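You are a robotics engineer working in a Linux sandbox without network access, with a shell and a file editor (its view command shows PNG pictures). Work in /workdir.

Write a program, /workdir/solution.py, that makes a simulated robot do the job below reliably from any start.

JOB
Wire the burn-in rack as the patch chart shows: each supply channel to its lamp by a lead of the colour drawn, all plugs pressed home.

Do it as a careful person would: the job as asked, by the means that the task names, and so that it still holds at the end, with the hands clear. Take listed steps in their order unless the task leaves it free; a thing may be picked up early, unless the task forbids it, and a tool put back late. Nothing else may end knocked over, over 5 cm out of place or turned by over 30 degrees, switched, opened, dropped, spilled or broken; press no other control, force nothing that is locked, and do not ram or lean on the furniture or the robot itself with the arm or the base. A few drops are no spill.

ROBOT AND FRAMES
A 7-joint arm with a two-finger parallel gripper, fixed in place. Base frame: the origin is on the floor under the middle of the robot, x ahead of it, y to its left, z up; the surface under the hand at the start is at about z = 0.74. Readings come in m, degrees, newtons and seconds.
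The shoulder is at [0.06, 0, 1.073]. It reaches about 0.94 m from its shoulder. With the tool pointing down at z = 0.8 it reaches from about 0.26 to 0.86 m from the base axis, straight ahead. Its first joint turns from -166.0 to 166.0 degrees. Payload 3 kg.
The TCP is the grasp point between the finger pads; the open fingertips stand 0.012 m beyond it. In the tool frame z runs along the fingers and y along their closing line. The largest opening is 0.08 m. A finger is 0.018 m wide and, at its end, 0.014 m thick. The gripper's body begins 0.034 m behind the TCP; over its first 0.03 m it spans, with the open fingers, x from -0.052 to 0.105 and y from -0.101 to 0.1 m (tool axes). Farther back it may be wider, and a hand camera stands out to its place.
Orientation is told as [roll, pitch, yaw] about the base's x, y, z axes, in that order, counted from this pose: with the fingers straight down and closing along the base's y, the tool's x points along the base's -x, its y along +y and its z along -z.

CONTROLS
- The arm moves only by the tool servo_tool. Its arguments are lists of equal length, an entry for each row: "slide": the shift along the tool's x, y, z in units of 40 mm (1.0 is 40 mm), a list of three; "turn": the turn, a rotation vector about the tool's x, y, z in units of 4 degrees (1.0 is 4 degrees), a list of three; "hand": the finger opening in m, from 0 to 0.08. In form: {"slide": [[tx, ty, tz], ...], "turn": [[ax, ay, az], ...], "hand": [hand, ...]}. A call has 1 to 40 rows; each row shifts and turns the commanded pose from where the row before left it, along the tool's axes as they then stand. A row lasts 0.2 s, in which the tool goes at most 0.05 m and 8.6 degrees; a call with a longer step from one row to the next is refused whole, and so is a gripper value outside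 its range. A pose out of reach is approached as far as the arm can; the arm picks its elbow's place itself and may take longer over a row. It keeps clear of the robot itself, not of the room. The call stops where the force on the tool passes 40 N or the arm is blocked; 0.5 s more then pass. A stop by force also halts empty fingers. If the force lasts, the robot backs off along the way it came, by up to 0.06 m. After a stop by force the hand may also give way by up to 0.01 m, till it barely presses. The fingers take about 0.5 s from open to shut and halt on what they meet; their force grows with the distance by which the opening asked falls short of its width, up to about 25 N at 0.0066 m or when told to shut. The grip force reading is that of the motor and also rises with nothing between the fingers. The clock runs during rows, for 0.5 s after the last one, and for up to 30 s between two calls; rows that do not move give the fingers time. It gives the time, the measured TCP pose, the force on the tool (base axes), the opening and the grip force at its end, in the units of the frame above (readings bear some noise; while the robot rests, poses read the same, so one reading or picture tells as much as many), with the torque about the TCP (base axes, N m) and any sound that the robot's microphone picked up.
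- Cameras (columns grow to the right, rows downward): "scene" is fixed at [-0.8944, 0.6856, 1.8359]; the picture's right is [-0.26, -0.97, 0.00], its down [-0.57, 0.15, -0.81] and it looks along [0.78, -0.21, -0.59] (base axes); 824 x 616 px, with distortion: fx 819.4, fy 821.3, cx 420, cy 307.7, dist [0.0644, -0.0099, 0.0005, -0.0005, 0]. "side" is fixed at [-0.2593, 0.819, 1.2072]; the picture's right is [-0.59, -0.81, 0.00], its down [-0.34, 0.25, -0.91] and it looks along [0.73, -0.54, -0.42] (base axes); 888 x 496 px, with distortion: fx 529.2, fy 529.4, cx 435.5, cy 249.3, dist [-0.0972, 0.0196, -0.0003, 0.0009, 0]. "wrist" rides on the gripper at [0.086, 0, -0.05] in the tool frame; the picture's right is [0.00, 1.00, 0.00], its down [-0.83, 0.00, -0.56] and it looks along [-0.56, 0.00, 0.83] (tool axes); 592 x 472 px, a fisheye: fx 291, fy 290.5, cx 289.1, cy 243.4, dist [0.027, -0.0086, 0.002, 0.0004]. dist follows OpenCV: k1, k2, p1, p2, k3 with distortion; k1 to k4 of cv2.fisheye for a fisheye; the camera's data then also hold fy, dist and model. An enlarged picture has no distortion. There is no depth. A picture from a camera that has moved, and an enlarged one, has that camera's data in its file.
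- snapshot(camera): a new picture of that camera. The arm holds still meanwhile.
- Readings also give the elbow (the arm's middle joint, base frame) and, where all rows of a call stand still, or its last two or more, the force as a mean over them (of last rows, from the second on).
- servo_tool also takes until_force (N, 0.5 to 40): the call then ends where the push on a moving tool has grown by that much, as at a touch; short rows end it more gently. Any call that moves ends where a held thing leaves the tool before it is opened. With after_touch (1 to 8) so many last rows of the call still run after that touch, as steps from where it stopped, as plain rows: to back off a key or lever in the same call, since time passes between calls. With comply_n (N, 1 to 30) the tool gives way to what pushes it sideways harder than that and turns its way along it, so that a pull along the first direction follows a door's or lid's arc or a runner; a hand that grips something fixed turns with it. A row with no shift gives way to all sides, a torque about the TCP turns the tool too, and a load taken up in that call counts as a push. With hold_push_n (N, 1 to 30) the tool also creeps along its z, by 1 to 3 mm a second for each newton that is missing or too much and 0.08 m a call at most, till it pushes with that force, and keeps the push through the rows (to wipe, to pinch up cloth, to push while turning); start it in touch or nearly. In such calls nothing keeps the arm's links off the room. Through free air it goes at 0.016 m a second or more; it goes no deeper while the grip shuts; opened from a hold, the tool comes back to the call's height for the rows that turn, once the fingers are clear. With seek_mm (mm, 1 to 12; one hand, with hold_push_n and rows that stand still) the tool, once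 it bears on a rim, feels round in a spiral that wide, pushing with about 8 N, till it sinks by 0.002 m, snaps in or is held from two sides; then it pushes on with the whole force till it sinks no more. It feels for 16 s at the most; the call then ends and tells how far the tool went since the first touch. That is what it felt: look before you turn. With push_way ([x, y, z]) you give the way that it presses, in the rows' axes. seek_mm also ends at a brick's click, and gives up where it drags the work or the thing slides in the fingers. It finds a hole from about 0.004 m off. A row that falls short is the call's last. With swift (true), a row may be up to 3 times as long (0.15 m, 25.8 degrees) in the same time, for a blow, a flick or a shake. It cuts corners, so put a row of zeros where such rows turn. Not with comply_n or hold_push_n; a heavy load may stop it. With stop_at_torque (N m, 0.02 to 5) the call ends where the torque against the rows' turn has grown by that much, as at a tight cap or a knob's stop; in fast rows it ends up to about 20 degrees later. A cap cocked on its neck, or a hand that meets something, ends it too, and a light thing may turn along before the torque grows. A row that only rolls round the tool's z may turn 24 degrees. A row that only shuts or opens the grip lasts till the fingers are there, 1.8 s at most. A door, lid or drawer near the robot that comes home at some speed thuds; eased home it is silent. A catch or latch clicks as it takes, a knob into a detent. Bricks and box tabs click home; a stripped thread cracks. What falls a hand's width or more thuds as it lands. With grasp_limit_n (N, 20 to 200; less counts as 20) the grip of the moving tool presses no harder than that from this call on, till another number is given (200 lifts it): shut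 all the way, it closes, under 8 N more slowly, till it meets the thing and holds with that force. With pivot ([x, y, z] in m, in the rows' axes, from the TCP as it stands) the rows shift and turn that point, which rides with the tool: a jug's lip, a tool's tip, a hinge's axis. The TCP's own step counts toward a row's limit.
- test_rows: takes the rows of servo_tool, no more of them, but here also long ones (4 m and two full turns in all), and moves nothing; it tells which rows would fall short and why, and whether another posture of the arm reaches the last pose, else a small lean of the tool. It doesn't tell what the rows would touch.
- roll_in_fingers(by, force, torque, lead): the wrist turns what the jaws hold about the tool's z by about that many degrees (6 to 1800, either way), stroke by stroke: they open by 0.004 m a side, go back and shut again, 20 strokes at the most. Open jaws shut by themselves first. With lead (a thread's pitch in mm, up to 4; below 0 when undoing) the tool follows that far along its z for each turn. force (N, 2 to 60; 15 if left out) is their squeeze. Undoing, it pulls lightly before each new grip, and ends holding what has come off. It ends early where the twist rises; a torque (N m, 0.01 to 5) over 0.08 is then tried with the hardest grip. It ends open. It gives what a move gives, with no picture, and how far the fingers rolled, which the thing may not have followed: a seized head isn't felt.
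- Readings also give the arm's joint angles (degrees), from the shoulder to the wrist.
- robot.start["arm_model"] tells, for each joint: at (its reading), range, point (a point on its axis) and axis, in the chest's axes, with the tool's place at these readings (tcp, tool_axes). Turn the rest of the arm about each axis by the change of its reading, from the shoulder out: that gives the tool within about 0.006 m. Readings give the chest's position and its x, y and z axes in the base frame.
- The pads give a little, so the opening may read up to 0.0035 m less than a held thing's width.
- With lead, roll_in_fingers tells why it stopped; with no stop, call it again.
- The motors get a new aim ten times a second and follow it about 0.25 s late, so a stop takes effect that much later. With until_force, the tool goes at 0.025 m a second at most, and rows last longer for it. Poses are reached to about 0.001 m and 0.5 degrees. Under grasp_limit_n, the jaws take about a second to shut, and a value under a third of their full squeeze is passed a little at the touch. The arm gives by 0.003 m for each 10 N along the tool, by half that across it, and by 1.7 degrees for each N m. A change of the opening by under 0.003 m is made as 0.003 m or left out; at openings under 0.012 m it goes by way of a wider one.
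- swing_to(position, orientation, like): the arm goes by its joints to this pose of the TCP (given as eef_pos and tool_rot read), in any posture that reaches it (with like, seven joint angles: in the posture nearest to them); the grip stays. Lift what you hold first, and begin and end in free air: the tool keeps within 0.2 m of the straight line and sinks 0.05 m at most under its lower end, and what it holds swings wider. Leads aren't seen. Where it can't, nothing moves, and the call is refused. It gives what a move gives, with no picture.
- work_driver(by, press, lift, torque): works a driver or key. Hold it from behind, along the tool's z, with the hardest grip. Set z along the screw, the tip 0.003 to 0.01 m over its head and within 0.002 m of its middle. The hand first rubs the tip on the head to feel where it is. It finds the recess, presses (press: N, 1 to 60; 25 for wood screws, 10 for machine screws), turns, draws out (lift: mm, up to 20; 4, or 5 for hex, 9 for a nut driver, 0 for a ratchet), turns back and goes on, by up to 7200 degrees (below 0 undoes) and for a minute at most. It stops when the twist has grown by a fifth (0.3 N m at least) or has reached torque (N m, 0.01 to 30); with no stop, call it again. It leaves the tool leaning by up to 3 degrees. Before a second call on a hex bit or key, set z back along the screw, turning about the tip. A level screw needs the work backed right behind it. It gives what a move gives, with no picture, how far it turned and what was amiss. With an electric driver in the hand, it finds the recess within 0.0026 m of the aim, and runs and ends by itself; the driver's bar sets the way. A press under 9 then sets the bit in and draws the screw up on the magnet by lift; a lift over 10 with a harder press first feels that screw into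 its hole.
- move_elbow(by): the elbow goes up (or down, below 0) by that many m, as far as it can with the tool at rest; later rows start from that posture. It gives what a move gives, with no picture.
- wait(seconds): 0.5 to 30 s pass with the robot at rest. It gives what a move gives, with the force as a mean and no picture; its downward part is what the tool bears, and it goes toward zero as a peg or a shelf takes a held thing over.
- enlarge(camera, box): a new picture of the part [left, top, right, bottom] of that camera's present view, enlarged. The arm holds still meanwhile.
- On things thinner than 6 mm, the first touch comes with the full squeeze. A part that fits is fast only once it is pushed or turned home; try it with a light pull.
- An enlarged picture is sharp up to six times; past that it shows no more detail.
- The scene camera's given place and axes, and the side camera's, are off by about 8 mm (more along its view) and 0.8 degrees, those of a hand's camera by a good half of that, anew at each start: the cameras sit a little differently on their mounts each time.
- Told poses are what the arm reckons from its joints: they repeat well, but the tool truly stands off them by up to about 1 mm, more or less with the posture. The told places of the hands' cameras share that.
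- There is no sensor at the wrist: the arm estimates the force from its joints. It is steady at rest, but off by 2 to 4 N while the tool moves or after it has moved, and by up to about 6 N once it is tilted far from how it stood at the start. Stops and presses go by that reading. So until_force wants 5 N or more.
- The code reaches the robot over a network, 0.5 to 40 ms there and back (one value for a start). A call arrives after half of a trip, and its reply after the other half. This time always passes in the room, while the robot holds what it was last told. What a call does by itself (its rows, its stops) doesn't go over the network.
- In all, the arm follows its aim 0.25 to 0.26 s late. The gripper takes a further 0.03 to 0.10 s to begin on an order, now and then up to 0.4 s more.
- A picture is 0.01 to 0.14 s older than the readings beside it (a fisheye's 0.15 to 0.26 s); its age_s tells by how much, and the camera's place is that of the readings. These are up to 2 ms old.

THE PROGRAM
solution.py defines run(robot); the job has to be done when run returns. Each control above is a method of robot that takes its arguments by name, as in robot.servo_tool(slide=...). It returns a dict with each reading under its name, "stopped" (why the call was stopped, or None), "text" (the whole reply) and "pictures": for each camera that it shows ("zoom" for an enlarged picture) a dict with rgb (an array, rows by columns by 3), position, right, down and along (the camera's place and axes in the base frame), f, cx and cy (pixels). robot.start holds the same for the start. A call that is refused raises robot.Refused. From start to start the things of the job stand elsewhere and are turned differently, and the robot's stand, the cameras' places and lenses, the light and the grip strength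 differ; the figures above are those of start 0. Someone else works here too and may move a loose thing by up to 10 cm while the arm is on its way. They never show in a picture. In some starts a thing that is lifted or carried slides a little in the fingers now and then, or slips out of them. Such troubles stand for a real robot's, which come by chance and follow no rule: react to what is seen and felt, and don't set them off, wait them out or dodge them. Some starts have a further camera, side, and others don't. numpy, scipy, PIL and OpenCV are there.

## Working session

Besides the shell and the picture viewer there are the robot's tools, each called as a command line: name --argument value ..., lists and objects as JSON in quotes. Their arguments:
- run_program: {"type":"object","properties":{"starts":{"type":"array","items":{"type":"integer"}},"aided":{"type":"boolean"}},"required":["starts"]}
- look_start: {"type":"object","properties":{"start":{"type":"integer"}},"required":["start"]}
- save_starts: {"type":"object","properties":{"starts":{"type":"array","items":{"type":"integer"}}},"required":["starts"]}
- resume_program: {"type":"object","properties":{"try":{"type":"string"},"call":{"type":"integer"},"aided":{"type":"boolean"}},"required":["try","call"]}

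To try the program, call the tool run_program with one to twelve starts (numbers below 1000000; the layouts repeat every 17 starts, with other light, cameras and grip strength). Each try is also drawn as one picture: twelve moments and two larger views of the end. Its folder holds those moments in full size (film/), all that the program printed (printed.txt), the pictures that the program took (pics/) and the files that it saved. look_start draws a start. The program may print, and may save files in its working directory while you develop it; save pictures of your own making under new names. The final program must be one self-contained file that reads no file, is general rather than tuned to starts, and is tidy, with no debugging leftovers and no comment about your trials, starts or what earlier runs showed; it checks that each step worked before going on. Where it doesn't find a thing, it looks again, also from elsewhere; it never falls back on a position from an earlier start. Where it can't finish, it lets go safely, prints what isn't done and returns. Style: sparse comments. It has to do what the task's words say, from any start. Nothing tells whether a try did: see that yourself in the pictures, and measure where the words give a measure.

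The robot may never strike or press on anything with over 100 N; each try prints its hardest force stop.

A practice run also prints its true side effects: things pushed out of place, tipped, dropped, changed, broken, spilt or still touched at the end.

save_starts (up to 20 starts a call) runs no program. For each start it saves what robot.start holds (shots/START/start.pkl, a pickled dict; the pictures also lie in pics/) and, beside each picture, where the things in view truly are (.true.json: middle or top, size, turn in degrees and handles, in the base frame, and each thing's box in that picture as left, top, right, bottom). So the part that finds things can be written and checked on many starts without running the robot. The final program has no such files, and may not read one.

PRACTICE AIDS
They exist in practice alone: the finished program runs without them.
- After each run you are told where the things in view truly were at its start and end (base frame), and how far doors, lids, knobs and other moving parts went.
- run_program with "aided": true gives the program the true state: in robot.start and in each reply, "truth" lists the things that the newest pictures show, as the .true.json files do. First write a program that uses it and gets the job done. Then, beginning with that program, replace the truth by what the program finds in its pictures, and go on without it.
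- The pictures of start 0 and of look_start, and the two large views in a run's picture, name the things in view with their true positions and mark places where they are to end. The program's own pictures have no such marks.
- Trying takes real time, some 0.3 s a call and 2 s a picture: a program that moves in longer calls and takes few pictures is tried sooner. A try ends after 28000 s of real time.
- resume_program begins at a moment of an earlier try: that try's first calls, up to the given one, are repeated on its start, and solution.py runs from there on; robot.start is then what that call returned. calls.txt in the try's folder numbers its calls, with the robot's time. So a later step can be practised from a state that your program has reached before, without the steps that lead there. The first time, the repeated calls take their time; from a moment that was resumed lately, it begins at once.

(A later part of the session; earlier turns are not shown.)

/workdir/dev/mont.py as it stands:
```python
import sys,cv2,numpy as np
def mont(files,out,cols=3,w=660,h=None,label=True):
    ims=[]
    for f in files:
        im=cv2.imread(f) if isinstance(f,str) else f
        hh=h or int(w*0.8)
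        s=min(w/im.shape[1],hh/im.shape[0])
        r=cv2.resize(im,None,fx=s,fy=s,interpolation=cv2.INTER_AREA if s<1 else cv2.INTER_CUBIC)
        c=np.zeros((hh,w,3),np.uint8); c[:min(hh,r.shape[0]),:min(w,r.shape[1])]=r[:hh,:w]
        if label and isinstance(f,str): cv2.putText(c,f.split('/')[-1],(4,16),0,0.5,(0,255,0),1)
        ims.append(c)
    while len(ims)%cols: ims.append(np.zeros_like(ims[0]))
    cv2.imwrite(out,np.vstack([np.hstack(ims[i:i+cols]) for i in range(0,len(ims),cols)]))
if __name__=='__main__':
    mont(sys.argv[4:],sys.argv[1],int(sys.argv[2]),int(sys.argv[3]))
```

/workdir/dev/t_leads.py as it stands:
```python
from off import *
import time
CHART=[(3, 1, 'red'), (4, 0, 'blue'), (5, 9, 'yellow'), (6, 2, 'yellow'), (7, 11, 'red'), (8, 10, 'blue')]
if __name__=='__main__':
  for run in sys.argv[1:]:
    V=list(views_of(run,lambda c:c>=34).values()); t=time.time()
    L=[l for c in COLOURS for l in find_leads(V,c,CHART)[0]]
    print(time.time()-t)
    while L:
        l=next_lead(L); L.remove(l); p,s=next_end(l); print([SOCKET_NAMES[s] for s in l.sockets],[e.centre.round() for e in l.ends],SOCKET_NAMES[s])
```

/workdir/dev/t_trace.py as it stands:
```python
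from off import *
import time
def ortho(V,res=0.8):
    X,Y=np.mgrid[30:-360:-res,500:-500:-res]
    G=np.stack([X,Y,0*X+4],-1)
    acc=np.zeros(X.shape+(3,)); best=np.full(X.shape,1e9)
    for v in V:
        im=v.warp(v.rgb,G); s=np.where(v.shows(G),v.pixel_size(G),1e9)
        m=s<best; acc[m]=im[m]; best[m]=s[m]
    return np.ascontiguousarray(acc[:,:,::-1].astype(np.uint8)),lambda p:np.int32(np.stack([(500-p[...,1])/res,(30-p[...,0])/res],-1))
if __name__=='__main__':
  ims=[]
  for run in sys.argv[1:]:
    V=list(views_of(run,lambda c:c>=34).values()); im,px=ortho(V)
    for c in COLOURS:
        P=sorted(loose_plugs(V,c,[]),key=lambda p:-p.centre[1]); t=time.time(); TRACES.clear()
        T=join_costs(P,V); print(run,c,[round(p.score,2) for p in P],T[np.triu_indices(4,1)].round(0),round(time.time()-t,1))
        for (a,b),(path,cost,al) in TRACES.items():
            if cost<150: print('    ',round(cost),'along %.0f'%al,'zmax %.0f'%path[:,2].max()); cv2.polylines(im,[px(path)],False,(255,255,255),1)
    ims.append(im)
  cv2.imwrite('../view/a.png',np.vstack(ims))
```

```bash
cd /workdir; cat src/d_hand.py
```

```text
# Taking hold of a lead

FINGER_HALF, FINGER_THICK, FINGER_TIP = 9.0, 14.0, 12.0
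OPENING = 26.0
GRIP_AT, LOW_GRIP, HIGH_GRIP = -3.0, 8.5, 12.3  # the TCP along a plug and over its axis
TRAVEL_Z = 72.0  # the fingertips clear the cables that are plugged in
HAND = np.array([[x, side * y, z] for side in (1, -1) for x, y, z in (
    (-9, 28, 12), (9, 28, 12), (-20, 101, -34), (20, 101, -34), (-33, 101, -55), (33, 101, -55),
    (-52, 25, -58), (105, 25, -40))], float)


@dataclass
class Grasp:
    place: np.ndarray
    axes: np.ndarray
    landing: np.ndarray  # where the fingers come down, to slide from there
    cost: float


def clutter_round(plug, cable, views):
    """Points inside whatever else lies about a plug, and for each whether it is the plug's own cable."""
    grid = np.mgrid[-95:96:2.0, -95:96:2.0, CABLE_RADIUS:62:2.2].reshape(3, -1).T + plug.centre * [1, 1, 0]
    grid = grid[grid[:, 0] < -2]
    for view in views:
        coloured = np.maximum(view.tint["red"], view.other_tints["red"])
        grid = grid[~view.shows(grid) | (sample(coloured, view.project(grid)) > 0.5)]
    shown = np.array([view.shows(grid) for view in views])
    images = [view.project(grid) for view in views]
    found, own = [], []
    for colour in COLOURS:
        inside = np.array([sample(v.edges(colour)[0], uv) * v.pixel_size(grid) < -0.6 for v, uv in zip(views, images)])
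        covered = np.array([sample(v.edges(colour)[1], uv) < 1 for v, uv in zip(views, images)])
        there = (inside | covered | ~shown).all(axis=0) & ((inside & shown).sum(axis=0) >= 2)
        if colour == plug.colour:
            there &= ~np.all([on_plug(plug, v, uv) | ~s for v, uv, s in zip(views, images, shown)], axis=0)
        near = np.linalg.norm((grid[there, None] - cable) / (6.5, 6.5, 8), axis=2).min(axis=1) < 1
        found.append(grid[there])
        own.append(near & (colour == plug.colour))
    return np.vstack(found), np.concatenate(own)


def on_plug(plug, view, uv):
    mask = np.zeros(view.rgb.shape[:2], np.uint8)
    hull = cv2.convexHull(view.project(plug.place(np.vstack([BODY * 1.1, RELIEF]))).round().astype(np.int32))
    return sample(cv2.fillConvexPoly(mask, hull, 1).astype(np.float32), uv) > 0.2


def can_stand(arm, place, axes):
    """Whether the hand keeps off the rack there, and the wrist within its turn."""
    x, _, z = (place + HAND @ axes.T).T
    touches = ((x > -5) & (z < RACK_TOP + 5)) | ((x > LAMP_FRONT - 5) & (z < LAMP_TOP + 5))
    yaw = wrap(bearing(axes[:, 1]) - 90.0)
    wrist = bearing(arm.origin + arm.turn @ place) - bearing(arm.turn[:, 0]) - yaw
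    return not touches.any() and abs(yaw) < 115 and -190 < wrist < 108


def best_approach(arm, place, yaw, tilt, top, clutter):
    """The way to bring the open fingers to a place that catches the least of other cables between them.

    The fingers come down where the bench is free and slide in, which pushes a cable that is in the way aside.
    """
    axes, level = hand_axes(yaw, tilt), attitude(yaw)
    if not can_stand(arm, place, axes):
        return Grasp(place, axes, place, np.inf)
    points, own = clutter
    ahead, left, rise = ((points - place) @ level).T
    ahead = ahead + rise * np.tan(np.radians(tilt))
    tips = place[2] - FINGER_TIP * np.cos(np.radians(tilt)) - FINGER_HALF * np.sin(np.radians(tilt))

    def caught(shift, lift=0.0):
        aside = np.abs(left - shift[1]) - OPENING / 2
        weight = np.where(own, 0.3 * (aside > -3), np.where(aside < FINGER_THICK / 2, 1.0, 0.3))
        inside = np.clip((FINGER_HALF + 5 - np.abs(ahead - shift[0])) / 3, 0, 1) * (aside < FINGER_THICK + 3)
        return (weight * inside)[points[:, 2] + 0.5 > tips + lift].sum()

    best = Grasp(place, axes, place, caught((0, 0)))
    for shift in map(np.array, itertools.product(range(-70, 71, 7), range(-48, 49, 8))):
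        lift = max(top + 1.5 - tips, 0.0) if shift[1] else 0.0
        cost = 3 + 0.08 * np.linalg.norm(shift) + 2 * bool(shift[1])
        if cost < best.cost:
            cost += caught(shift, lift) + 0.06 * caught(shift / 2, lift) + caught((0, 0)) - 0.94 * caught((0, 0), lift)
            landing = place + level @ [*shift, 0] + lift * UP
            if cost < best.cost and can_stand(arm, landing, axes):
                best = Grasp(place, axes, landing, cost)
    return best


def plug_grasps(arm, plug, clutter, turn=0.0):
    for (skew, toll), (rise, weak) in itertools.product(((0, 0), (13, 6), (-13, 6)), ((LOW_GRIP, 0), (HIGH_GRIP, 3))):
        place = plug.at(GRIP_AT)
        place[2] = max(place[2], HALF_WIDTH) + rise
        tilt = np.clip(TILT + plug.pitch, 2, 20) if not turn else 5.0
        grasp = best_approach(arm, place, plug.yaw + turn + skew, tilt, plug.centre[2] + HALF_WIDTH, clutter)
        yield replace(grasp, cost=grasp.cost + toll + weak)


def cable_grasps(arm, cable, clutter):
    for i, skew in itertools.product(range(2, len(cable) - 1, 2), (0, 30, -30, 180, 150, -150)):
        place = cable[i].copy()
        place[2] = max(place[2] + 6, FINGER_TIP + 1)
        grasp = best_approach(arm, place, bearing(cable[i - 1] - cable[i + 1]) + skew, 0.0, cable[i, 2] + 4, clutter)
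        yield replace(grasp, cost=grasp.cost + 4 + i + 3 * (skew % 180 != 0))


def overhead(place, axes):
    """The point at travelling height from which the fingers go straight along themselves to a place."""
    return place + axes[:, 2] * (TRAVEL_Z - place[2]) / axes[2, 2]


def turn_to(arm, place, axes, **options):
    """Go there without turning the wrist the wrong way round."""
    yaw = wrap(bearing(axes[:, 1]) - 90.0)
    halfway = [((arm.aim + place) / 2, hand_axes((wrap(arm.yaw) + yaw) / 2))] if abs(yaw - wrap(arm.yaw)) > 150 else []
    return arm.follow(halfway + [(place, axes)], **options)


def withdraw(arm):
    """Open a little and rise clear."""
    arm.grip(max(arm.gap + 8, 16))
    arm.go(overhead(arm.position, arm.axes) + 10 * UP, step=25)


def take_hold(arm, grasp, least, most):
    """Close on the lead; False, with the hand clear again, if the fingers don't hold what was meant."""
    start = overhead(grasp.landing, grasp.axes)
    if turn_to(arm, start, grasp.axes, opening=OPENING):
        above = np.append(grasp.place[:2], grasp.landing[2])
        arm.follow([(place, grasp.axes) for place in (grasp.landing, above, grasp.place)], step=5, until_force=9)
        if np.linalg.norm(arm.position - grasp.place) < 4.5:
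            arm.grip(0)
            if least < arm.gap < most:
                return True
    withdraw(arm)
    return False


def lift_out(arm, grasp, height):
    """Go back the way the fingers slid in, from under any cable, and up."""
    back = grasp.landing + 3 * UP
    return arm.follow([(place, grasp.axes) for place in (grasp.place + 3 * UP, back, np.append(back[:2], height))],
                      step=15, rest=0)


def in_hand(arm, plug):
    """The plug in the tool's frame, squared up between the pads."""
    centre, (x, _, z) = (plug.centre - arm.position) @ arm.axes, plug.axes[:, 0] @ arm.axes
    along = np.array([x, 0, z]) / np.hypot(x, z)
    return replace(plug, centre=centre * [1, 0, 1], axes=np.column_stack([along, [0, 1, 0], np.cross(along, [0, 1, 0])]))


def in_room(arm, held):
    return replace(held, centre=arm.position + arm.axes @ held.centre, axes=arm.axes @ held.axes)


def measure_held(arm, held):
    """See where the plug now sits between the pads; None if it isn't there."""
    expected, place, axes = in_room(arm, held), arm.position, arm.axes
    view = arm.look_closely(expected.place(np.vstack([BODY, RELIEF])), 28)

    def behind_pads(points):
        x, y, _ = np.moveaxis((points - place) @ axes, -1, 0)
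        return (np.abs(y) > 4) & (x < FINGER_HALF - 2)

    view.hidden = behind_pads
    fits = []
    for ahead, up, dip in ((0, 0, 0), (0, -3, 0), (0, 3, 0), (0, 0, 15), (0, 0, -15), (-6, 0, 0), (6, 0, 0)):
        guess = expected.moved(np.array([ahead, 0, up, 0, dip, 0], float))
        fits.append(fit_plug(guess, [view], (2.0, 0.5, 3.0, 1.5, 6.0, 1.5)))
        if fits[0].score > 0.7:
            break
    plug = max(fits, key=lambda p: p.score)
    dbg('   held', held.centre, '->', (plug.centre - place) @ axes, 'pitch %.1f -> %.1f' % (expected.pitch, plug.pitch), [round(f.score, 2) for f in fits], truth_near(arm, plug))  #DBG
    return in_hand(arm, plug) if plug.score > 0.4 else None


# Plugging in

def facing(held, socket, depth):
    """The tool's pose that has the held plug's tip that deep in a socket."""
    lean = np.degrees(np.arcsin(held.axes[2, 0]))
    axes = hand_axes(0, np.clip(lean, TILT - 3, TILT + 14))
    return SOCKETS[socket] + [depth, 0, 0] - axes @ held.at(TIP), axes


def sits_well(held):
    """Whether a plug so held can go home, straight and with the fingers off the panel."""
    lean = np.degrees(np.arcsin(held.axes[2, 0]))
    corner = ([-FINGER_HALF, 0, FINGER_TIP] - held.centre) @ held.axes
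    return TILT - 10 < lean < TILT + 20 and 0 < corner[0] < NOSE - 0.5 and corner[2] < 5


def press_home(arm, held, socket):
    """Push the plug, its pin in the socket, till it snaps in."""
    snapped = False
    for past in (5.5, 8.0):
        arm.go(*facing(held, socket, TIP - NOSE + past), step=1.5, rest=3)
        snapped = bool(arm.heard)
        if snapped or arm.force[0] < -28:
            break
    arm.go(arm.aim + [0.25 * min(arm.force[0] + 3, 0), 0, 0])
    return snapped


def plug_in(arm, held, socket):
    """Put the held plug into a socket. Returns "home", "in" (without a snap) or None (still outside)."""
    for miss in ((0, 0), (0, 0), (0, 1.5), (0, -1.5), (1.5, 0), (-1.5, 0)):
        arm.go(*facing(held, socket, -12), step=15, rest=3)
        held = measure_held(arm, held) if arm.gap > 11 else None
        if held is None or not sits_well(held):
            return None
        offset = np.array([0, *miss])
        place, axes = facing(held, socket, -3)
        arm.go(place + offset, axes, step=5)
        if np.linalg.norm(arm.position - place - offset) > 0.8:
            arm.go(place + offset, axes)
        arm.go(facing(held, socket, 6)[0] + offset, axes, step=2, until_force=16)
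        heard, depth = arm.heard, in_room(arm, held).at(TIP)[0]
        dbg('   depth %.1f' % depth, 'F', arm.force)  #DBG
        if depth > 2.5 or (depth > 1 and arm.force[0] > -13):
            return "home" if press_home(arm, held, socket) or heard else "in"
    arm.go(*facing(held, socket, -12), step=15)
    return None


def grip_seated(arm, plug):
    """Take hold of a plug that is in a socket; the plug in the tool's frame, or None."""
    axes = hand_axes(0, TILT)
    place = np.array([plug.at(GRIP_AT)[0], SOCKET_Y[plug.socket], SOCKET_Z + LOW_GRIP])
    arm.go(place + [-40, 0, 60], axes, opening=OPENING)
    if take_hold(arm, Grasp(place, axes, place, 0.0), 12, 15.5):
        return in_hand(arm, plug)
    return None
```

```bash
cd /workdir; cat src/e_job.py
```

```text
# The job

OVERVIEW = [(-130, y, 270) for y in (220, 0, -220)]
SECOND_LOOK = [(-190, -330, 220), (-110, -200, 210), (-200, -70, 200), (-110, 0, 210), (-200, 70, 200),
               (-110, 200, 210), (-190, 330, 220)]
MOST_STEPS, MOST_TRIES = 60, 9
PROUD = 1.2  # a plug that stands out farther than this is not home


def wired_path(sockets):
    """About how a lead hangs and lies between two sockets."""
    t = np.linspace(0, 1, 60)[:, None]
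    a, b = SOCKETS[sockets] + [TAIL - NOSE, 0, 0]
    curves = [(1 - t) ** 2 * (1 + 2 * t) * a + t**2 * (3 - 2 * t) * b - 3 * t * (1 - t) * [bulge, 0, 0]
              for bulge in range(50, 300, 5)]
    return min(curves, key=lambda c: abs(np.linalg.norm(np.diff(c, axis=0), axis=1).sum() - 0.97 * CABLE_LENGTH))


def crowding(path, place):
    return np.exp(-(np.linalg.norm((path - place)[:, :2], axis=1) / 24) ** 2).sum()


def next_lead(leads):
    """The lead to wire first, so that the cables come to lie over as few waiting plugs as can be."""
    paths = {lead: wired_path(lead.sockets) for lead in leads}
    cost = {(a, b): sum(crowding(paths[a], plug.centre) for plug in b.loose)
            + 0.3 * sum(crowding(b.path, plug.centre) for plug in a.loose)
            for a, b in itertools.permutations(leads, 2)}
    return min(itertools.permutations(leads), key=lambda order: sum(map(cost.get, itertools.combinations(order, 2))))[0]


def next_end(lead):
    """The end to plug in next, with its socket: first one that goes away from the other, the shorter way."""
    def cost(end):
        plug, socket = lead.ends[end], lead.sockets[end]
        outward = (SOCKET_Y[socket] - plug.centre[1]) * (1 - 2 * end)
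        return np.inf if plug.socket is not None else outward if outward > -15 else 500 - outward

    end = min((0, 1), key=cost)
    return lead.ends[end], lead.sockets[end]


def free_place(plug, lead, leads):
    """A spot near the plug where it can be taken up again without hindrance."""
    others = np.vstack([other.path for other in leads if other is not lead] + [[[0, 0, 0]]])
    partner = next(end for end in lead.ends if end is not plug)

    def cost(place):
        span = np.linalg.norm(place - partner.centre)
        return (crowding(others, place) + crowding(others, place - [25, 0, 0]) + max(span - 250, 70 - span, 0) / 10
                + np.linalg.norm(place - plug.centre) / 60 + max(-150 - place[0], abs(place[1]) - 380, 0) / 40)

    return min((np.array([x, plug.centre[1] + y, HALF_WIDTH]) for x in range(-220, -99, 15)
                for y in range(-120, 121, 15)), key=cost)


class Job:
    def __init__(self, robot):
        self.arm = Arm(robot)
        self.chart, self.leads = [], []
        self.tries, self.unsnapped = Counter(), set()

    def run(self):
        self.prepare()
        for _ in range(MOST_STEPS):
            self.take_stock()
            if not self.undone():
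                return
            if not self.step():
                self.take_stock(thorough=True)
                if self.undone() and not self.step():
                    return

    def prepare(self):
        for _ in range(3):
            find_rack(self.arm)
            views = survey_rack(self.arm)
            self.chart = views and read_chart(self.arm, socket_labels(views)) or []
            if self.chart:
                return
        raise Stuck("the sockets' names or the chart could not be read")

    def take_stock(self, thorough=False):
        arm = self.arm
        places = SECOND_LOOK if thorough else OVERVIEW
        places = places if abs(places[0][1] - arm.position[1]) < abs(places[-1][1] - arm.position[1]) else places[::-1]
        self.rise()
        views = [arm.look_from(place, hand_axes(0, -15)) for place in places]
        dbg('STOCK', arm.robot.n, 'elbow', arm.reply['elbow'], arm.reply['joint angles'])  #DBG
        found = [find_leads(views, colour, self.chart) for colour in COLOURS]
        self.leads = [lead for leads, _ in found for lead in leads]
        if not thorough and not all(clear for _, clear in found):
            self.take_stock(thorough=True)

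    def rise(self):
        arm = self.arm
        x, y, z = arm.position
        if z < 140:
            turn_to(arm, np.array([min(x, -70), y, 150]), hand_axes(0, 5), rest=0)

    def is_home(self, plug, socket):
        return plug.socket == socket and plug.at(NOSE)[0] > -PROUD and socket not in self.unsnapped

    def undone(self):
        done = [lead.sockets for lead in self.leads if all(map(self.is_home, lead.ends, lead.sockets))]
        return [row for row in self.chart if sorted(row[:2]) not in done]

    def step(self):
        """Do the next thing that is wanted; False if nothing more can be tried."""
        ends = [(lead, plug, socket) for lead in self.leads for plug, socket in zip(lead.ends, lead.sockets)]
        for lead, plug, socket in ends:
            if plug.socket is not None and not self.is_home(plug, socket) and self.tries[plug.socket] < MOST_TRIES:
                self.tries[plug.socket] += 1
                if plug.socket == socket:
                    self.press_again(plug)
                else:
                    self.unplug(plug, lead)
                return True
        taken = [plug.socket for _, plug, _ in ends]
        waiting = [lead for lead in self.leads if lead.loose
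                   and next_end(lead)[1] not in taken and self.tries[next_end(lead)[1]] < MOST_TRIES]
        if not waiting:
            return False
        fresh = [lead for lead in waiting if self.tries[next_end(lead)[1]] < 5] or waiting
        lead = next_lead([lead for lead in fresh if len(lead.loose) == 1] or fresh)
        self.connect(lead, *next_end(lead))
        return True

    def inspect(self, plug):
        """Look at a loose plug from three sides; it, the start of its cable and the clutter, or None."""
        arm = self.arm
        x, y, _ = plug.centre
        side = 70 * np.sign(arm.position[1] - y)
        views = [arm.look_from((min(x + 35, -30), y + s, 140), hand_axes(0)) for s in (side, -side)]
        views.append(arm.look_from((min(x, -45), y, TRAVEL_Z + 8), hand_axes(0, 6)))
        seen = fit_plug(plug, views, LYING)
        dbg('  inspect', arm.robot.n, seen.centre, 'yaw %.0f pitch %.0f' % (seen.yaw, seen.pitch), [round(likeness(seen, v), 2) for v in views], truth_near(arm, seen))  #DBG
        if seen.score < 0.3 or likeness(seen, views[-1]) < 0.15:
            return None
        cable = trace(seen, views, 90)[0][0]
        return seen, cable, clutter_round(seen, cable, views)

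    def connect(self, lead, plug, socket):
        arm = self.arm
        self.tries[socket] += 1
        dbg('CONNECT', plug.colour, plug.centre, SOCKET_NAMES[socket], 'try', self.tries[socket])  #DBG
        found = self.inspect(plug)
        if not found:
            return
        seen, cable, clutter = found
        grasp = min(plug_grasps(arm, seen, clutter), key=lambda g: g.cost)
        dbg('  grasp', grasp.place, 'slide', grasp.landing - grasp.place, 'cost %.1f' % grasp.cost, 'clutter', len(clutter[0]))  #DBG
        if grasp.cost > 25 + 5 * self.tries[socket] or self.tries[socket] % 3 == 0:
            self.lay_aside(seen, cable, clutter, free_place(plug, lead, self.leads))
        elif take_hold(arm, grasp, 12, 15.5):
            held = in_hand(arm, seen)
            outcome = lift_out(arm, grasp, TRAVEL_Z) and self.carry(held, socket) and plug_in(arm, held, socket)
            dbg('  OUTCOME', outcome)  #DBG
            if outcome:
                self.leave_socket(socket, outcome == "home")
            else:
                self.put_down(free_place(plug, lead, self.leads))

    def carry(self, held, socket):
        arm = self.arm
        place, axes = facing(held, socket, -12)
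        x, y, _ = arm.aim
        stops = [(min(x, -70), y, TRAVEL_Z), (-70, place[1], TRAVEL_Z), (place[0], place[1], TRAVEL_Z)]
        return arm.follow([(stop, axes) for stop in stops], step=25, swing=6)

    def leave_socket(self, socket, snapped):
        if snapped:
            self.unsnapped.discard(socket)
        else:
            self.unsnapped.add(socket)
        withdraw(self.arm)

    def put_down(self, place):
        """Lay whatever the fingers still hold on the bench."""
        arm = self.arm
        if arm.gap > 2:
            axes = hand_axes(0, TILT)
            arm.follow([((min(arm.aim[0], -50), arm.aim[1], TRAVEL_Z), axes), (np.append(place[:2], TRAVEL_Z), axes)], step=25)
            arm.go(place + (HIGH_GRIP + 2) * UP, step=5, until_force=8)
        withdraw(arm)

    def lay_aside(self, plug, cable, clutter, goal):
        """Bring a plug that can't be taken as it lies to a free place, pointing at the rack."""
        arm = self.arm
        grasps = [*plug_grasps(arm, plug, clutter, 180.0), *cable_grasps(arm, cable, clutter)]
        grasp = min(grasps, key=lambda g: g.cost)
        dbg('  ASIDE', grasp.place - plug.centre, 'yaw %.0f' % (bearing(grasp.axes[:, 1]) - 90), 'slide', grasp.landing - grasp.place, 'cost %.1f' % grasp.cost, 'to', goal)  #DBG
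        if grasp.cost == np.inf or not take_hold(arm, grasp, 2, 24):
            return
        yaw = wrap(bearing(grasp.axes[:, 1]) - 90.0)
        for share in np.linspace(1, 0, 11):
            turn = attitude(-share * np.clip(plug.yaw, -140, 140))
            place, axes = goal + turn @ (grasp.place - plug.centre), turn @ grasp.axes
            if abs(yaw - share * plug.yaw) < 115 and can_stand(arm, place, axes):
                place[2] = grasp.place[2] + 2
                arm.follow([(grasp.place + 8 * UP, grasp.axes), (place + 6 * UP, axes), (place, axes)],
                           step=5, swing=3, until_force=10)
                break
        withdraw(arm)

    def press_again(self, plug):
        """Press a plug that was not heard to snap in, and try it with a light pull."""
        arm = self.arm
        dbg('PRESS', SOCKET_NAMES[plug.socket], plug.centre)  #DBG
        held = grip_seated(arm, plug)
        if held:
            press_home(arm, held, plug.socket)
            self.leave_socket(plug.socket, True)

    def unplug(self, plug, lead):
        arm = self.arm
        dbg('UNPLUG', SOCKET_NAMES[plug.socket], plug.centre)  #DBG
        held = grip_seated(arm, plug)
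        if held:
            self.unsnapped.discard(plug.socket)
            if arm.go(arm.aim - [25, 0, 0], step=2):
                self.put_down(free_place(plug, lead, self.leads))
            else:
                withdraw(arm)


def run(robot):
    robot = Spy(robot)  #DBG
    job = Job(robot)
    try:
        job.run()
    except (Stuck, robot.Refused) as reason:
        print(f"Stopped: {reason}")
        if job.arm.opening == 0:
            job.put_down(job.arm.position * [0, 1, 0] + [-130, 0, HALF_WIDTH])
    job.rise()
    for channel, lamp, colour in job.undone():
        print(f"Not done: channel {SOCKET_NAMES[channel]} to lamp {SOCKET_NAMES[lamp]} ({colour})")
    print('steps', sum(job.tries.values()), 'time', job.arm.reply['time_s'], 'undone', len(job.undone()))  #DBG
```

```bash
cd /workdir; grep -v '^  #' runs/007_start1/log.txt | cut -c1-230 | head -150
```

```text
survey [-0.14 -0.01 -1.17 -0.33 -0.1   0.13  3.44  0.87  0.6  -0.4 ] [2 5 7 6 7 7 7 7 6 7 5 2] 0.5179506785051436
signs [1.   0.99 0.98 0.99 0.98 0.99] [0.33 0.53 0.57 0.12 0.73 0.69]
signs [0.98 0.99 0.94 0.95 0.99 0.9 ] [ 0.64 -0.01  0.7   0.58  0.65  0.68]
STOCK 28 elbow [0.186, 0.2231, 1.2751] [79.0, 47.3, -78.5, 100.8, 35.9, 82.8, -53.8]
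   red ['-93,338,7/36 0.87', '-124,-149,7/-21 0.86', '-60,287,7/36 0.85', '-148,-203,7/-25 0.84'] [69, 620, 620]
   yellow ['-107,72,7/-21 0.84', '-100,-29,7/-5 0.84', '-103,-87,6/-29 0.82', '-142,24,6/-35 0.80'] [47, 604, 605]
   blue ['-86,181,7/0 0.88', '-91,-315,7/-1 0.86', '-90,-253,7/-1 0.84', '-90,242,7/9 0.84'] [41, 620, 620]
CONNECT yellow [-100.26  -29.17    7.08] 3 try 1
  inspect 34 [-100.57  -28.72    7.34] yaw -6 pitch 1 [0.78, 0.86, 0.88] TRUTH off [-0.6 -0.1  0.9] yaw -33 tilt 90
  grasp [-103.56  -28.43   15.8 ] slide [0. 0. 0.] cost 0.0 clutter 2215
   held [-0.91 -0.    7.75] -> [-0.97 -0.03  7.61] pitch 0.1 -> -1.2 [0.93] TRUTH off [-0.7 -0.1  1.2] yaw -120 tilt 89
   depth 4.3 F [-7.21 -0.    2.5 ]
  OUTCOME home
STOCK 54 elbow [0.1871, 0.2061, 1.292] [77.4, 42.3, -74.4, 101.3, 31.0, 80.3, -50.8]
   red ['-59,287,7/36 0.87', '-148,-203,7/-25 0.86', '-124,-148,7/-21 0.86', '-93,338,7/36 0.86'] [66, 620, 620]
   yellow ['3-0.6 0.85', '-107,72,7/-21 0.84', '-99,-85,9/-47 0.69', '-142,24,6/-35 0.61'] [50, 605, 606]
   blue ['-91,-315,7/0 0.88', '-86,180,7/0 0.87', '-90,241,7/9 0.86', '-90,-253,7/-1 0.86'] [40, 620, 620]
CONNECT yellow [-99.06 -85.82   9.29] D try 1
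  inspect 60 [-99.56 -85.69  10.21] yaw -48 pitch -11 [0.86, 0.88, 0.89] TRUTH off [-1.  -0.5  0.8] yaw -92 tilt 75
  grasp [-101.52  -83.5    19.28] slide [0. 0. 0.] cost 0.0 clutter 1145
   held [-2.47 -0.    8.83] -> [-3.28 -0.08  8.63] pitch -0.1 -> -3.6 [0.91] TRUTH off [-0.9 -0.3  1.2] yaw -98 tilt 87
   depth 3.2 F [-7.78  3.39  3.4 ]
  OUTCOME home
STOCK 80 elbow [-0.0251, 0.2201, 1.2988] [131.6, 43.1, -85.3, 111.3, 42.0, 86.0, -14.4]
   red ['-124,-149,6/-21 0.86', '-93,339,7/36 0.86', '-148,-203,6/-25 0.85', '-60,287,7/35 0.84'] [74, 620, 620]
   yellow ['3-0.7 0.85', 'D-0.8 0.79', '-107,72,6/-21 0.85', '-142,24,6/-35 0.83'] [31, 607, 608]
   blue ['-86,181,7/0 0.88', '-91,-315,6/-1 0.86', '-90,242,7/9 0.85', '-90,-253,6/-1 0.85'] [39, 620, 620]
CONNECT red [-60.19 287.57   7.72] 1 try 1
  inspect 86 [-59.84 287.55   7.9 ] yaw 36 pitch 1 [0.87, 0.8, 0.91] TRUTH off [-0.9 -0.6  1.5] yaw 0 tilt 90
  grasp [-62.26 285.78  16.32] slide [0. 0. 0.] cost 6.0 clutter 2164
   held [-0.77  0.    8.41] -> [-0.66 -0.1   7.62] pitch -0.1 -> -0.6 [0.86] TRUTH off [-1.4 -0.6  1.5] yaw 0 tilt 90
   depth 3.4 F [-7.99  0.49  1.6 ]
  OUTCOME home
STOCK 106 elbow [0.1861, 0.2149, 1.2838] [78.4, 44.7, -76.5, 101.3, 33.5, 81.3, -52.4]
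   red ['1-0.8 0.88', '-93,338,7/36 0.88', '-124,-148,6/-21 0.88', '-148,-203,6/-25 0.85'] [46, 616, 617]
   yellow ['3-0.9 0.86', 'D-0.7 0.79', '-107,72,7/-21 0.84', '-142,24,7/-35 0.82'] [39, 607, 608]
   blue ['-91,-315,6/0 0.87', '-90,-253,7/-1 0.85'] [19]
STOCK 120 elbow [-0.0761, 0.196, 1.2958] [144.8, 42.9, -81.8, 117.5, 47.1, 79.9, -3.9]
   red ['1-0.3 0.79', '-148,-203,7/-25 0.86', '-93,338,7/37 0.86', '-124,-148,7/-21 0.85'] [38, 616, 617]
   yellow ['3-0.4 0.87', 'D-0.3 0.81', '-107,72,7/-22 0.83', '-142,24,7/-35 0.83'] [25, 607, 608]
   blue ['-90,-253,7/-1 0.89', '-91,-315,7/-1 0.89', '-98,194,8/50 0.63'] [12, 309, 310]
CONNECT red [-93.52 338.69   7.63] B try 1
  inspect 126 [-93.58 338.9    7.85] yaw 37 pitch 1 [0.86, 0.81, 0.91] TRUTH off [-1.4 -0.9  1.5] yaw 0 tilt 90
  grasp [-95.96 337.07  16.29] slide [0. 0. 0.] cost 0.0 clutter 188
   held [-0.46  0.    9.07] -> [-0.5   0.12  8.77] pitch -0.2 -> 1.2 [0.88] TRUTH off [-0.5 -0.2  1.1] yaw 0 tilt 88
   depth 4.0 F [-0.07 -0.21  1.3 ]
  OUTCOME home
STOCK 147 elbow [0.1872, 0.2061, 1.292] [77.5, 42.2, -74.4, 101.5, 31.0, 80.1, -50.9]
   red ['B-0.5 0.86', '1-0.5 0.85', '-124,-149,7/-22 0.86', '-148,-203,7/-25 0.83'] [31, 616, 616]
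   yellow ['3-0.7 0.82', 'D-0.4 0.77', '-107,72,7/-21 0.83', '-142,24,7/-35 0.82'] [38, 607, 608]
   blue ['-91,-315,7/-1 0.85', '-90,-253,7/-1 0.85'] [20]
STOCK 161 elbow [-0.0631, 0.1889, 1.3091] [144.0, 39.0, -79.6, 118.0, 43.9, 77.2, -2.1]
   red ['B-0.1 0.88', '1-0.4 0.79', '-148,-203,7/-25 0.84', '-124,-148,7/-21 0.81'] [23, 616, 616]
   yellow ['3-0.5 0.85', 'D-0.1 0.79', '-107,72,7/-22 0.83', '-142,24,7/-35 0.83'] [24, 607, 608]
   blue ['-91,-314,7/0 0.87', '-90,-253,7/-1 0.87', '-98,195,8/53 0.62'] [12, 309, 310]
CONNECT yellow [-142.09   24.74    7.39] 4 try 1
  inspect 167 [-141.95   24.19    7.05] yaw -36 pitch 1 [0.82, 0.83, 0.86] TRUTH off [-1.  -0.9  0.6] yaw -1 tilt 90
  grasp [-144.38   25.94   15.5 ] slide [0. 0. 0.] cost 3.4 clutter 1626
   held [-0.97 -0.    8.81] -> [-0.7   0.    8.59] pitch -0.1 -> -0.3 [0.91] TRUTH off [-0.7 -0.2  0.8] yaw 0 tilt 89
   depth 3.5 F [-7.99  1.06  2.8 ]
  OUTCOME home
STOCK 187 elbow [-0.0339, 0.227, 1.2891] [132.1, 46.2, -87.1, 111.0, 44.3, 87.7, -15.7]
   red ['B-0.6 0.85', '1-0.7 0.87', '-124,-149,6/-21 0.86', '-148,-203,6/-25 0.84'] [28, 616, 616]
   yellow ['3-0.8 0.85', '4-0.6 0.86', 'D-0.8 0.78', '-105,73,7/-29 0.85'] [15, 33, 290]
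   blue ['-91,-315,6/-1 0.86', '-90,-253,6/-1 0.84', '-99,178,8/170 0.35'] [20, 309, 310]
STOCK 201 elbow [0.2439, 0.2011, 1.2531] [64.5, 51.3, -73.8, 101.4, 38.2, 76.2, -65.2]
   red ['B-0.1 0.89', '1-0.3 0.81', '-148,-203,7/-25 0.87', '-124,-148,7/-21 0.87'] [22, 616, 616]
   yellow ['3-0.5 0.89', '4-0.5 0.83', 'D-0.5 0.78', '-105,73,7/-29 0.83'] [9, 26, 283]
   blue ['-90,-253,7/-1 0.89', '-91,-315,7/0 0.88', '-98,194,8/54 0.63'] [12, 309, 310]
CONNECT yellow [-105.92   73.04    7.58] C try 1
  inspect 207 [-105.62   73.06    7.48] yaw -29 pitch 1 [0.85, 0.9, 0.87] TRUTH off [-0.7 -0.8  1.1] yaw -0 tilt 90
  grasp [-108.24   74.53   15.93] slide [0. 0. 0.] cost 0.0 clutter 3350
   held [-0.81  0.    9.23] -> [-1.66  0.12  9.42] pitch 0.0 -> 0.2 [0.91] TRUTH off [-0.2 -1.   0.7] yaw -0 tilt 89
   depth 4.4 F [-7.07  0.14  3.2 ]
  OUTCOME home
STOCK 227 elbow [0.1881, 0.2039, 1.2931] [77.0, 41.9, -73.8, 101.2, 30.4, 80.3, -50.4]
   red ['B-0.6 0.88', '1-0.7 0.88', '-124,-148,7/-21 0.88', '-148,-203,6/-25 0.84'] [31, 616, 616]
   yellow ['C-0.7 0.83', '3-0.6 0.84', '4-0.6 0.84', 'D-0.7 0.79'] [11, 43, 343]
   blue ['-91,-315,7/-2 0.87', '-90,-253,7/0 0.85', '-84,178,7/13 0.44', '-97,195,7/54 0.40'] [98, 619, 619]
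CONNECT blue [ -90.63 -253.09    7.36] 6 try 1
  inspect 233 [ -90.91 -253.24    7.45] yaw -1 pitch 1 [0.89, 0.92, 0.92] 
  grasp [ -93.91 -253.2    15.92] slide [0. 0. 0.] cost 0.0 clutter 2841
   held [-0.28  0.    9.12] -> [-0.43  0.28  8.26] pitch 0.0 -> 1.8 [0.85] 
   depth 4.0 F [-5.94  1.84  3.4 ]
  OUTCOME home
STOCK 253 elbow [-0.002, 0.2001, 1.324] [130.0, 35.0, -80.4, 111.8, 35.3, 81.8, -9.6]
   red ['B-0.5 0.84', '1-0.7 0.87', '-148,-203,7/-25 0.85', '-124,-148,8/-21 0.78'] [46, 616, 616]
   yellow ['C-0.9 0.78', '3-0.8 0.85', '4-0.7 0.85', 'D-0.7 0.79'] [18, 51, 342]
   blue ['6-0.5 0.86', '-90,-315,7/-28 0.88', '-85,178,7/13 0.45', '-97,194,8/53 0.40'] [92, 616, 616]
CONNECT blue [ -90.13 -315.21    7.51] E try 1
  inspect 259 [ -89.68 -315.38    6.56] yaw -29 pitch 1 [0.94, 0.9, 0.91] 
  grasp [ -92.31 -313.93   15.5 ] slide [0. 0. 0.] cost 0.0 clutter 135
   held [-0.74 -0.    8.5 ] -> [-0.3   0.14  7.14] pitch 0.1 -> 1.1 [0.84] 
   depth 3.3 F [-9.69  4.31  4.6 ]
  OUTCOME home
STOCK 279 elbow [-0.0091, 0.2028, 1.3199] [131.1, 36.7, -82.0, 112.2, 36.7, 82.3, -11.0]
   red ['B-0.6 0.84', '1-0.7 0.86', '-148,-203,6/-25 0.85', '-124,-148,7/-22 0.72'] [44, 616, 616]
   yellow ['C-0.9 0.82', '3-0.8 0.85', '4-0.6 0.85', 'D-0.5 0.80'] [16, 49, 342]
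   blue ['6-0.2 0.85', 'E-0.1 0.87', '-84,178,7/13 0.47', '-97,194,7/54 0.38'] [83, 616, 616]
CONNECT red [-124.29 -148.9     7.66] 5 try 1
  inspect 285 [-124.6  -148.79    7.72] yaw -22 pitch 1 [0.9, 0.89, 0.87] TRUTH off [-1.3 -0.6  1.3] yaw -0 tilt 90
  grasp [-127.37 -147.64   19.99] slide [31.99  4.09 10.12] cost 20.4 clutter 2424
   held [ 0.51 -0.   12.88] -> [ 0.46 -0.05 12.85] pitch -0.1 -> -0.7 [0.99] TRUTH off [-0.7 -0.3  1.3] yaw 0 tilt 89
   depth 3.3 F [-8.2   0.71  3.7 ]
  OUTCOME home
STOCK 305 elbow [-0.0172, 0.211, 1.3103] [131.6, 39.7, -83.7, 111.8, 39.3, 84.1, -12.4]
   red ['B-0.3 0.86', '1-0.6 0.89', '5-0.4 0.88', '-148,-204,7/-21 0.71'] [46, 613, 614]
   yellow ['C-0.8 0.84', '3-0.7 0.84', '4-0.5 0.85', 'D-0.9 0.83'] [17, 51, 344]
   blue ['6-0.3 0.88', 'E-0.2 0.86', '-84,178,7/13 0.48', '-97,194,7/54 0.40'] [94, 616, 616]
CONNECT red [-148.48 -204.38    7.14] F try 1
  inspect 311 [-148.21 -204.27    6.04] yaw -22 pitch 2 [0.69, 0.65, 0.71] TRUTH off [-0.2 -0.3 -0.4] yaw -1 tilt 90
  grasp [-150.99 -203.14   15.5 ] slide [-64.86  26.32   0.  ] cost 23.2 clutter 1035
   held [-0.29 -0.    9.51] -> [-0.65 -0.    8.34] pitch -0.2 -> -1.4 [0.87] TRUTH off [-0.5  0.4  0.7] yaw 0 tilt 88
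   depth 4.2 F [-5.09  2.69  1.6 ]
  OUTCOME home
STOCK 331 elbow [-0.0381, 0.2321, 1.2809] [132.0, 48.3, -87.9, 110.8, 46.1, 89.2, -16.8]
   red ['B-0.4 0.85', '1-0.6 0.87', '5-0.5 0.87', 'F-0.3 0.89'] [21, 616, 616]
   yellow ['C-0.9 0.79', '3-0.7 0.85', '4-0.5 0.83', 'D-0.7 0.81'] [17, 51, 343]
   blue ['6-0.2 0.86', 'E-0.1 0.87', '-84,178,7/13 0.46', '-97,195,7/54 0.40'] [89, 616, 616]
CONNECT blue [-84.66 178.99   7.33] 2 try 1
  inspect 337 [-84.09 178.9    7.14] yaw 13 pitch -0 [0.58, 0.81, 0.51] TRUTH off [-1.1 -0.3  0.7] yaw 0 tilt 90
  grasp [-87.   178.2   19.46] slide [20.42  4.9   0.  ] cost 67.4 clutter 4068
  ASIDE [-102.66  -30.34    5.86] yaw 28 slide [-18.59  -9.77   0.  ] cost 24.5 to [-100.     73.99    7.  ]
STOCK 348 elbow [0.1859, 0.2141, 1.2852] [78.4, 44.4, -76.4, 101.3, 33.0, 81.3, -52.1]
   red ['B-0.3 0.86', '1-0.6 0.86', '5-0.4 0.84', 'F-0.4 0.87'] [21, 616, 616]
   yellow ['C-0.7 0.82', '3-0.7 0.84', '4-0.7 0.80', 'D-0.7 0.80'] [18, 54, 344]
   blue ['6-0.2 0.82', 'E-0.2 0.83', '-84,178,7/13 0.45', '-97,195,7/53 0.39'] [83, 616, 616]
CONNECT blue [-84.65 178.65   7.13] 2 try 2
  inspect 354 [-84.18 178.85   7.37] yaw 13 pitch 0 [0.8, 0.54, 0.51] TRUTH off [-1.2 -0.4  1. ] yaw 0 tilt 90
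  grasp [-87.1  178.16  19.65] slide [27.25  6.45  0.  ] cost 68.0 clutter 4065
  ASIDE [-102.44  -30.4     5.63] yaw 29 slide [-18.39 -10.14   0.  ] cost 24.0 to [-100.     73.65    7.  ]
STOCK 367 elbow [0.188, 0.2041, 1.2941] [77.1, 41.6, -73.8, 101.5, 30.4, 79.9, -50.3]
   red ['B-0.4 0.87', '1-0.8 0.87', '5-0.8 0.88', 'F-0.5 0.88'] [23, 616, 616]
   yellow ['C-1.1 0.81', '3-1.1 0.85', '4-0.9 0.83', 'D-1.0 0.82'] [10, 327, 343]
   blue ['6-0.3 0.85', 'E-0.3 0.84', '-122,129,8/46 0.76'] [10, 305, 309]
STOCK 381 elbow [-0.058, 0.1861, 1.314] [143.8, 37.5, -78.9, 118.3, 42.5, 76.3, -1.4]
   red ['B-0.3 0.89', '1-0.5 0.80', '5+0.3 0.91', 'F-0.3 0.86'] [16, 616, 616]
   yellow ['C-0.7 0.77', '3-0.6 0.87', '4-0.7 0.82', 'D-0.3 0.74'] [0, 34, 342]
   blue ['6+0.4 0.78', 'E-0.0 0.85', '-122,129,8/46 0.78', '-96,188,7/55 0.48'] [306, 615, 615]
CONNECT blue [-122.74  129.82    8.27] 2 try 3
  inspect 387 [-122.3   129.95    7.  ] yaw 46 pitch 1 [0.75, 0.94, 0.89] TRUTH off [-1.1 -1.2  0.6] yaw 0 tilt 90
  grasp [-124.38  127.79   15.5 ] slide [-33.96 -35.32   0.  ] cost 21.9 clutter 2613
  ASIDE [-36.92 -35.37   6.  ] yaw 38 slide [0. 0. 0.] cost 12.1 to [-115.     84.82    7.  ]
STOCK 400 elbow [0.1892, 0.1981, 1.2979] [76.3, 40.1, -72.3, 101.4, 28.7, 79.5, -49.4]
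   red ['B-0.4 0.85', '1-0.6 0.87', '5-0.3 0.87', 'F-0.0 0.89'] [24, 616, 616]
   yellow ['C-0.9 0.81', '3-0.6 0.85', '4-0.6 0.83', 'D-0.8 0.83'] [12, 46, 343]
   blue ['6-0.1 0.88', 'E+0.2 0.85', '-115,78,7/-9 0.88', '-95,188,6/55 0.35'] [64, 614, 614]
CONNECT blue [-115.36   78.96    7.69] 2 try 4
  inspect 406 [-115.33   79.13    7.41] yaw -9 pitch 0 [0.94, 0.93, 0.94] TRUTH off [-1.2 -1.1  1. ] yaw 0 tilt 90
  grasp [-118.3    79.6    15.89] slide [0. 0. 0.] cost 0.0 clutter 2556
```

```bash
cd /workdir; cat dev/off.py dev/t_stock.py dev/t_insp.py
```

```text
import sys,glob,pickle,os
import numpy as np,cv2
sys.path.insert(0,'/workdir/dev')
from mont import mont
np.set_printoptions(precision=2,suppress=True,linewidth=220)
def dbg(*a): print(*a)
def dbg2(*a):
    if os.environ.get("V"): print(*a)
for f in sorted(glob.glob('/workdir/src/*.py')): exec(compile(open(f).read(),f,'exec'))
def views_of(run,only=None):
    out={}
    F=sorted([f for f in glob.glob(f"/workdir/runs/{run}/pics/*.png") if not os.path.basename(f).startswith('000_')],key=lambda f:int(os.path.basename(f).split('_')[0]))
    M=pickle.load(open(f'/workdir/runs/{run}/meta.pkl','rb'))
    if len(F)!=len(M): print('pictures',len(F),'meta',len(M))
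    for m,f in zip(M,F):
        p=dict(m['pic'])
        if only and not only(p['call']): continue
        p['rgb']=cv2.imread(f)[:,:,::-1].copy()
        v=View(p,m['position'],m['axes']); v.meta=m; v.tool_axes=m['tool'][1]; v.tcp=m['tool'][0]; out[p['call']]=v
    return out
def truth_of(v):
    o,T=v.meta['frame']
    return [(x['name'].split()[0],(np.array(x['centre'])*1000-o)@T,x['yaw']+90-bearing(T[:,0]),x['tilt']) for x in v.picture['truth'] or [] if 'plug' in x['name']]
# t_stock.py RUN CALL... : redo stock-taking offline
from off import *
from t_trace import ortho
from t_leads import CHART
import time
def stock_views(run,call):
    V=views_of(run,lambda c:call-14<c<=call); C=sorted(V)
    n=7 if V[C[-1]].tcp[2]<250 else 3
    return [V[c] for c in C[-n:]]
if __name__=='__main__':
  ims=[]
  for a in sys.argv[1:]:
    if 'start' in a: run=a; continue
    V=stock_views(run,int(a)); im,px=ortho(V,1.1); im=np.clip(im*1.3,0,255).astype(np.uint8); t=time.time(); print(run,a)
    for c in os.environ.get('C','red,yellow,blue').split(','):
        for l in find_leads(V,c,CHART)[0]:
            cv2.polylines(im,[px(l.path)],False,(255,255,255),1)
        for p in loose_plugs(V,c,[]) if os.environ.get('P') else []: cv2.polylines(im,[px(p.place(np.array([[23,0,0],[13,-7,0],[-13,-7,0],[-13,7,0],[13,7,0]])))],True,(255,255,255))
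    print('%.1fs'%(time.time()-t)); cv2.putText(im,a,(4,350),0,0.5,(255,255,255)); ims.append(im)
  mont(ims,'../view/a.png',2,910,355)
# t_insp.py RUN CALL... : redo inspections offline and draw clutter
from off import *
import off
class FakeArm:
    def __init__(s,v): s.origin,s.turn=v.meta['frame']
def redo(run,call):
    log=open(f'../runs/{run}/log.txt').read().split('\n')
    i=[k for k,l in enumerate(log) if l.startswith(f'  inspect {call} ')][0]
    colour=[l for l in log[:i] if l.startswith('CONNECT')][-1].split()[1]
    n=[float(x) for x in re.findall(r'-?\d+\.?\d*',log[i])]
    V=list(views_of(run,lambda c:call-5<=c<=call).values())[-3:]
    p=fit_plug(Plug(colour,np.array(n[1:4]),attitude(n[4],n[5])),V,LYING)
    cable=trace(p,V,90)[0][0]
    return V,p,cable,clutter_round(p,cable,V)
def crop(v,p,R=95,S=380):
    X,Y=np.mgrid[R:-R:S*1j,R:-R:S*1j]; return np.ascontiguousarray(v.warp(v.rgb,np.stack([X,Y,0*X],-1)+p.centre)[:,:,::-1])
if __name__=='__main__':
  ims=[]
  for a in sys.argv[1:]:
    if 'start' in a: run=a; continue
    V,p,cable,(P,own)=redo(run,int(a)); arm=FakeArm(V[0])
    ims+=[np.clip(crop(v,p)*1.4,0,255).astype(np.uint8) for v in V]
    im=np.full((380,380,3),40,np.uint8); px=lambda q:np.int32(np.stack([190-2*(q[...,1]-p.centre[1]),190-2*(q[...,0]-p.centre[0])],-1))
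    cm=cv2.applyColorMap(np.arange(256,dtype=np.uint8)[None],cv2.COLORMAP_JET)[0]
    for k in np.argsort(P[:,2]): cv2.circle(im,tuple(map(int,px(P[k]))),2,(150,150,150) if own[k] else tuple(map(int,cm[int(min(255,P[k,2]*5.5))])),-1)
    cv2.polylines(im,[px(p.place(np.array([[13,7,0],[13,-7,0],[-13,-7,0],[-13,7,0]])))],True,(255,255,255))
    g=min(plug_grasps(arm,p,(P,own)),key=lambda g:g.cost); g2=min(cable_grasps(arm,cable,(P,own)),key=lambda g:g.cost)
    for gg,c in ((g,(255,0,255)),(g2,(255,255,255))):
      for s in (1,-1): cv2.polylines(im,[px(gg.landing+np.array([[9,s*13,0],[9,s*27,0],[-9,s*27,0],[-9,s*13,0]])@attitude(bearing(gg.axes[:,1])-90).T)],True,c)
    cv2.putText(im,'%s c %.0f z %.0f lift %.0f; cable %.0f'%(a,g.cost,g.place[2],g.landing[2]-g.place[2],g2.cost),(4,14),0,0.45,(255,255,255)); ims.append(im)
  mont(ims,'../view/a.png',4,380,380)
```

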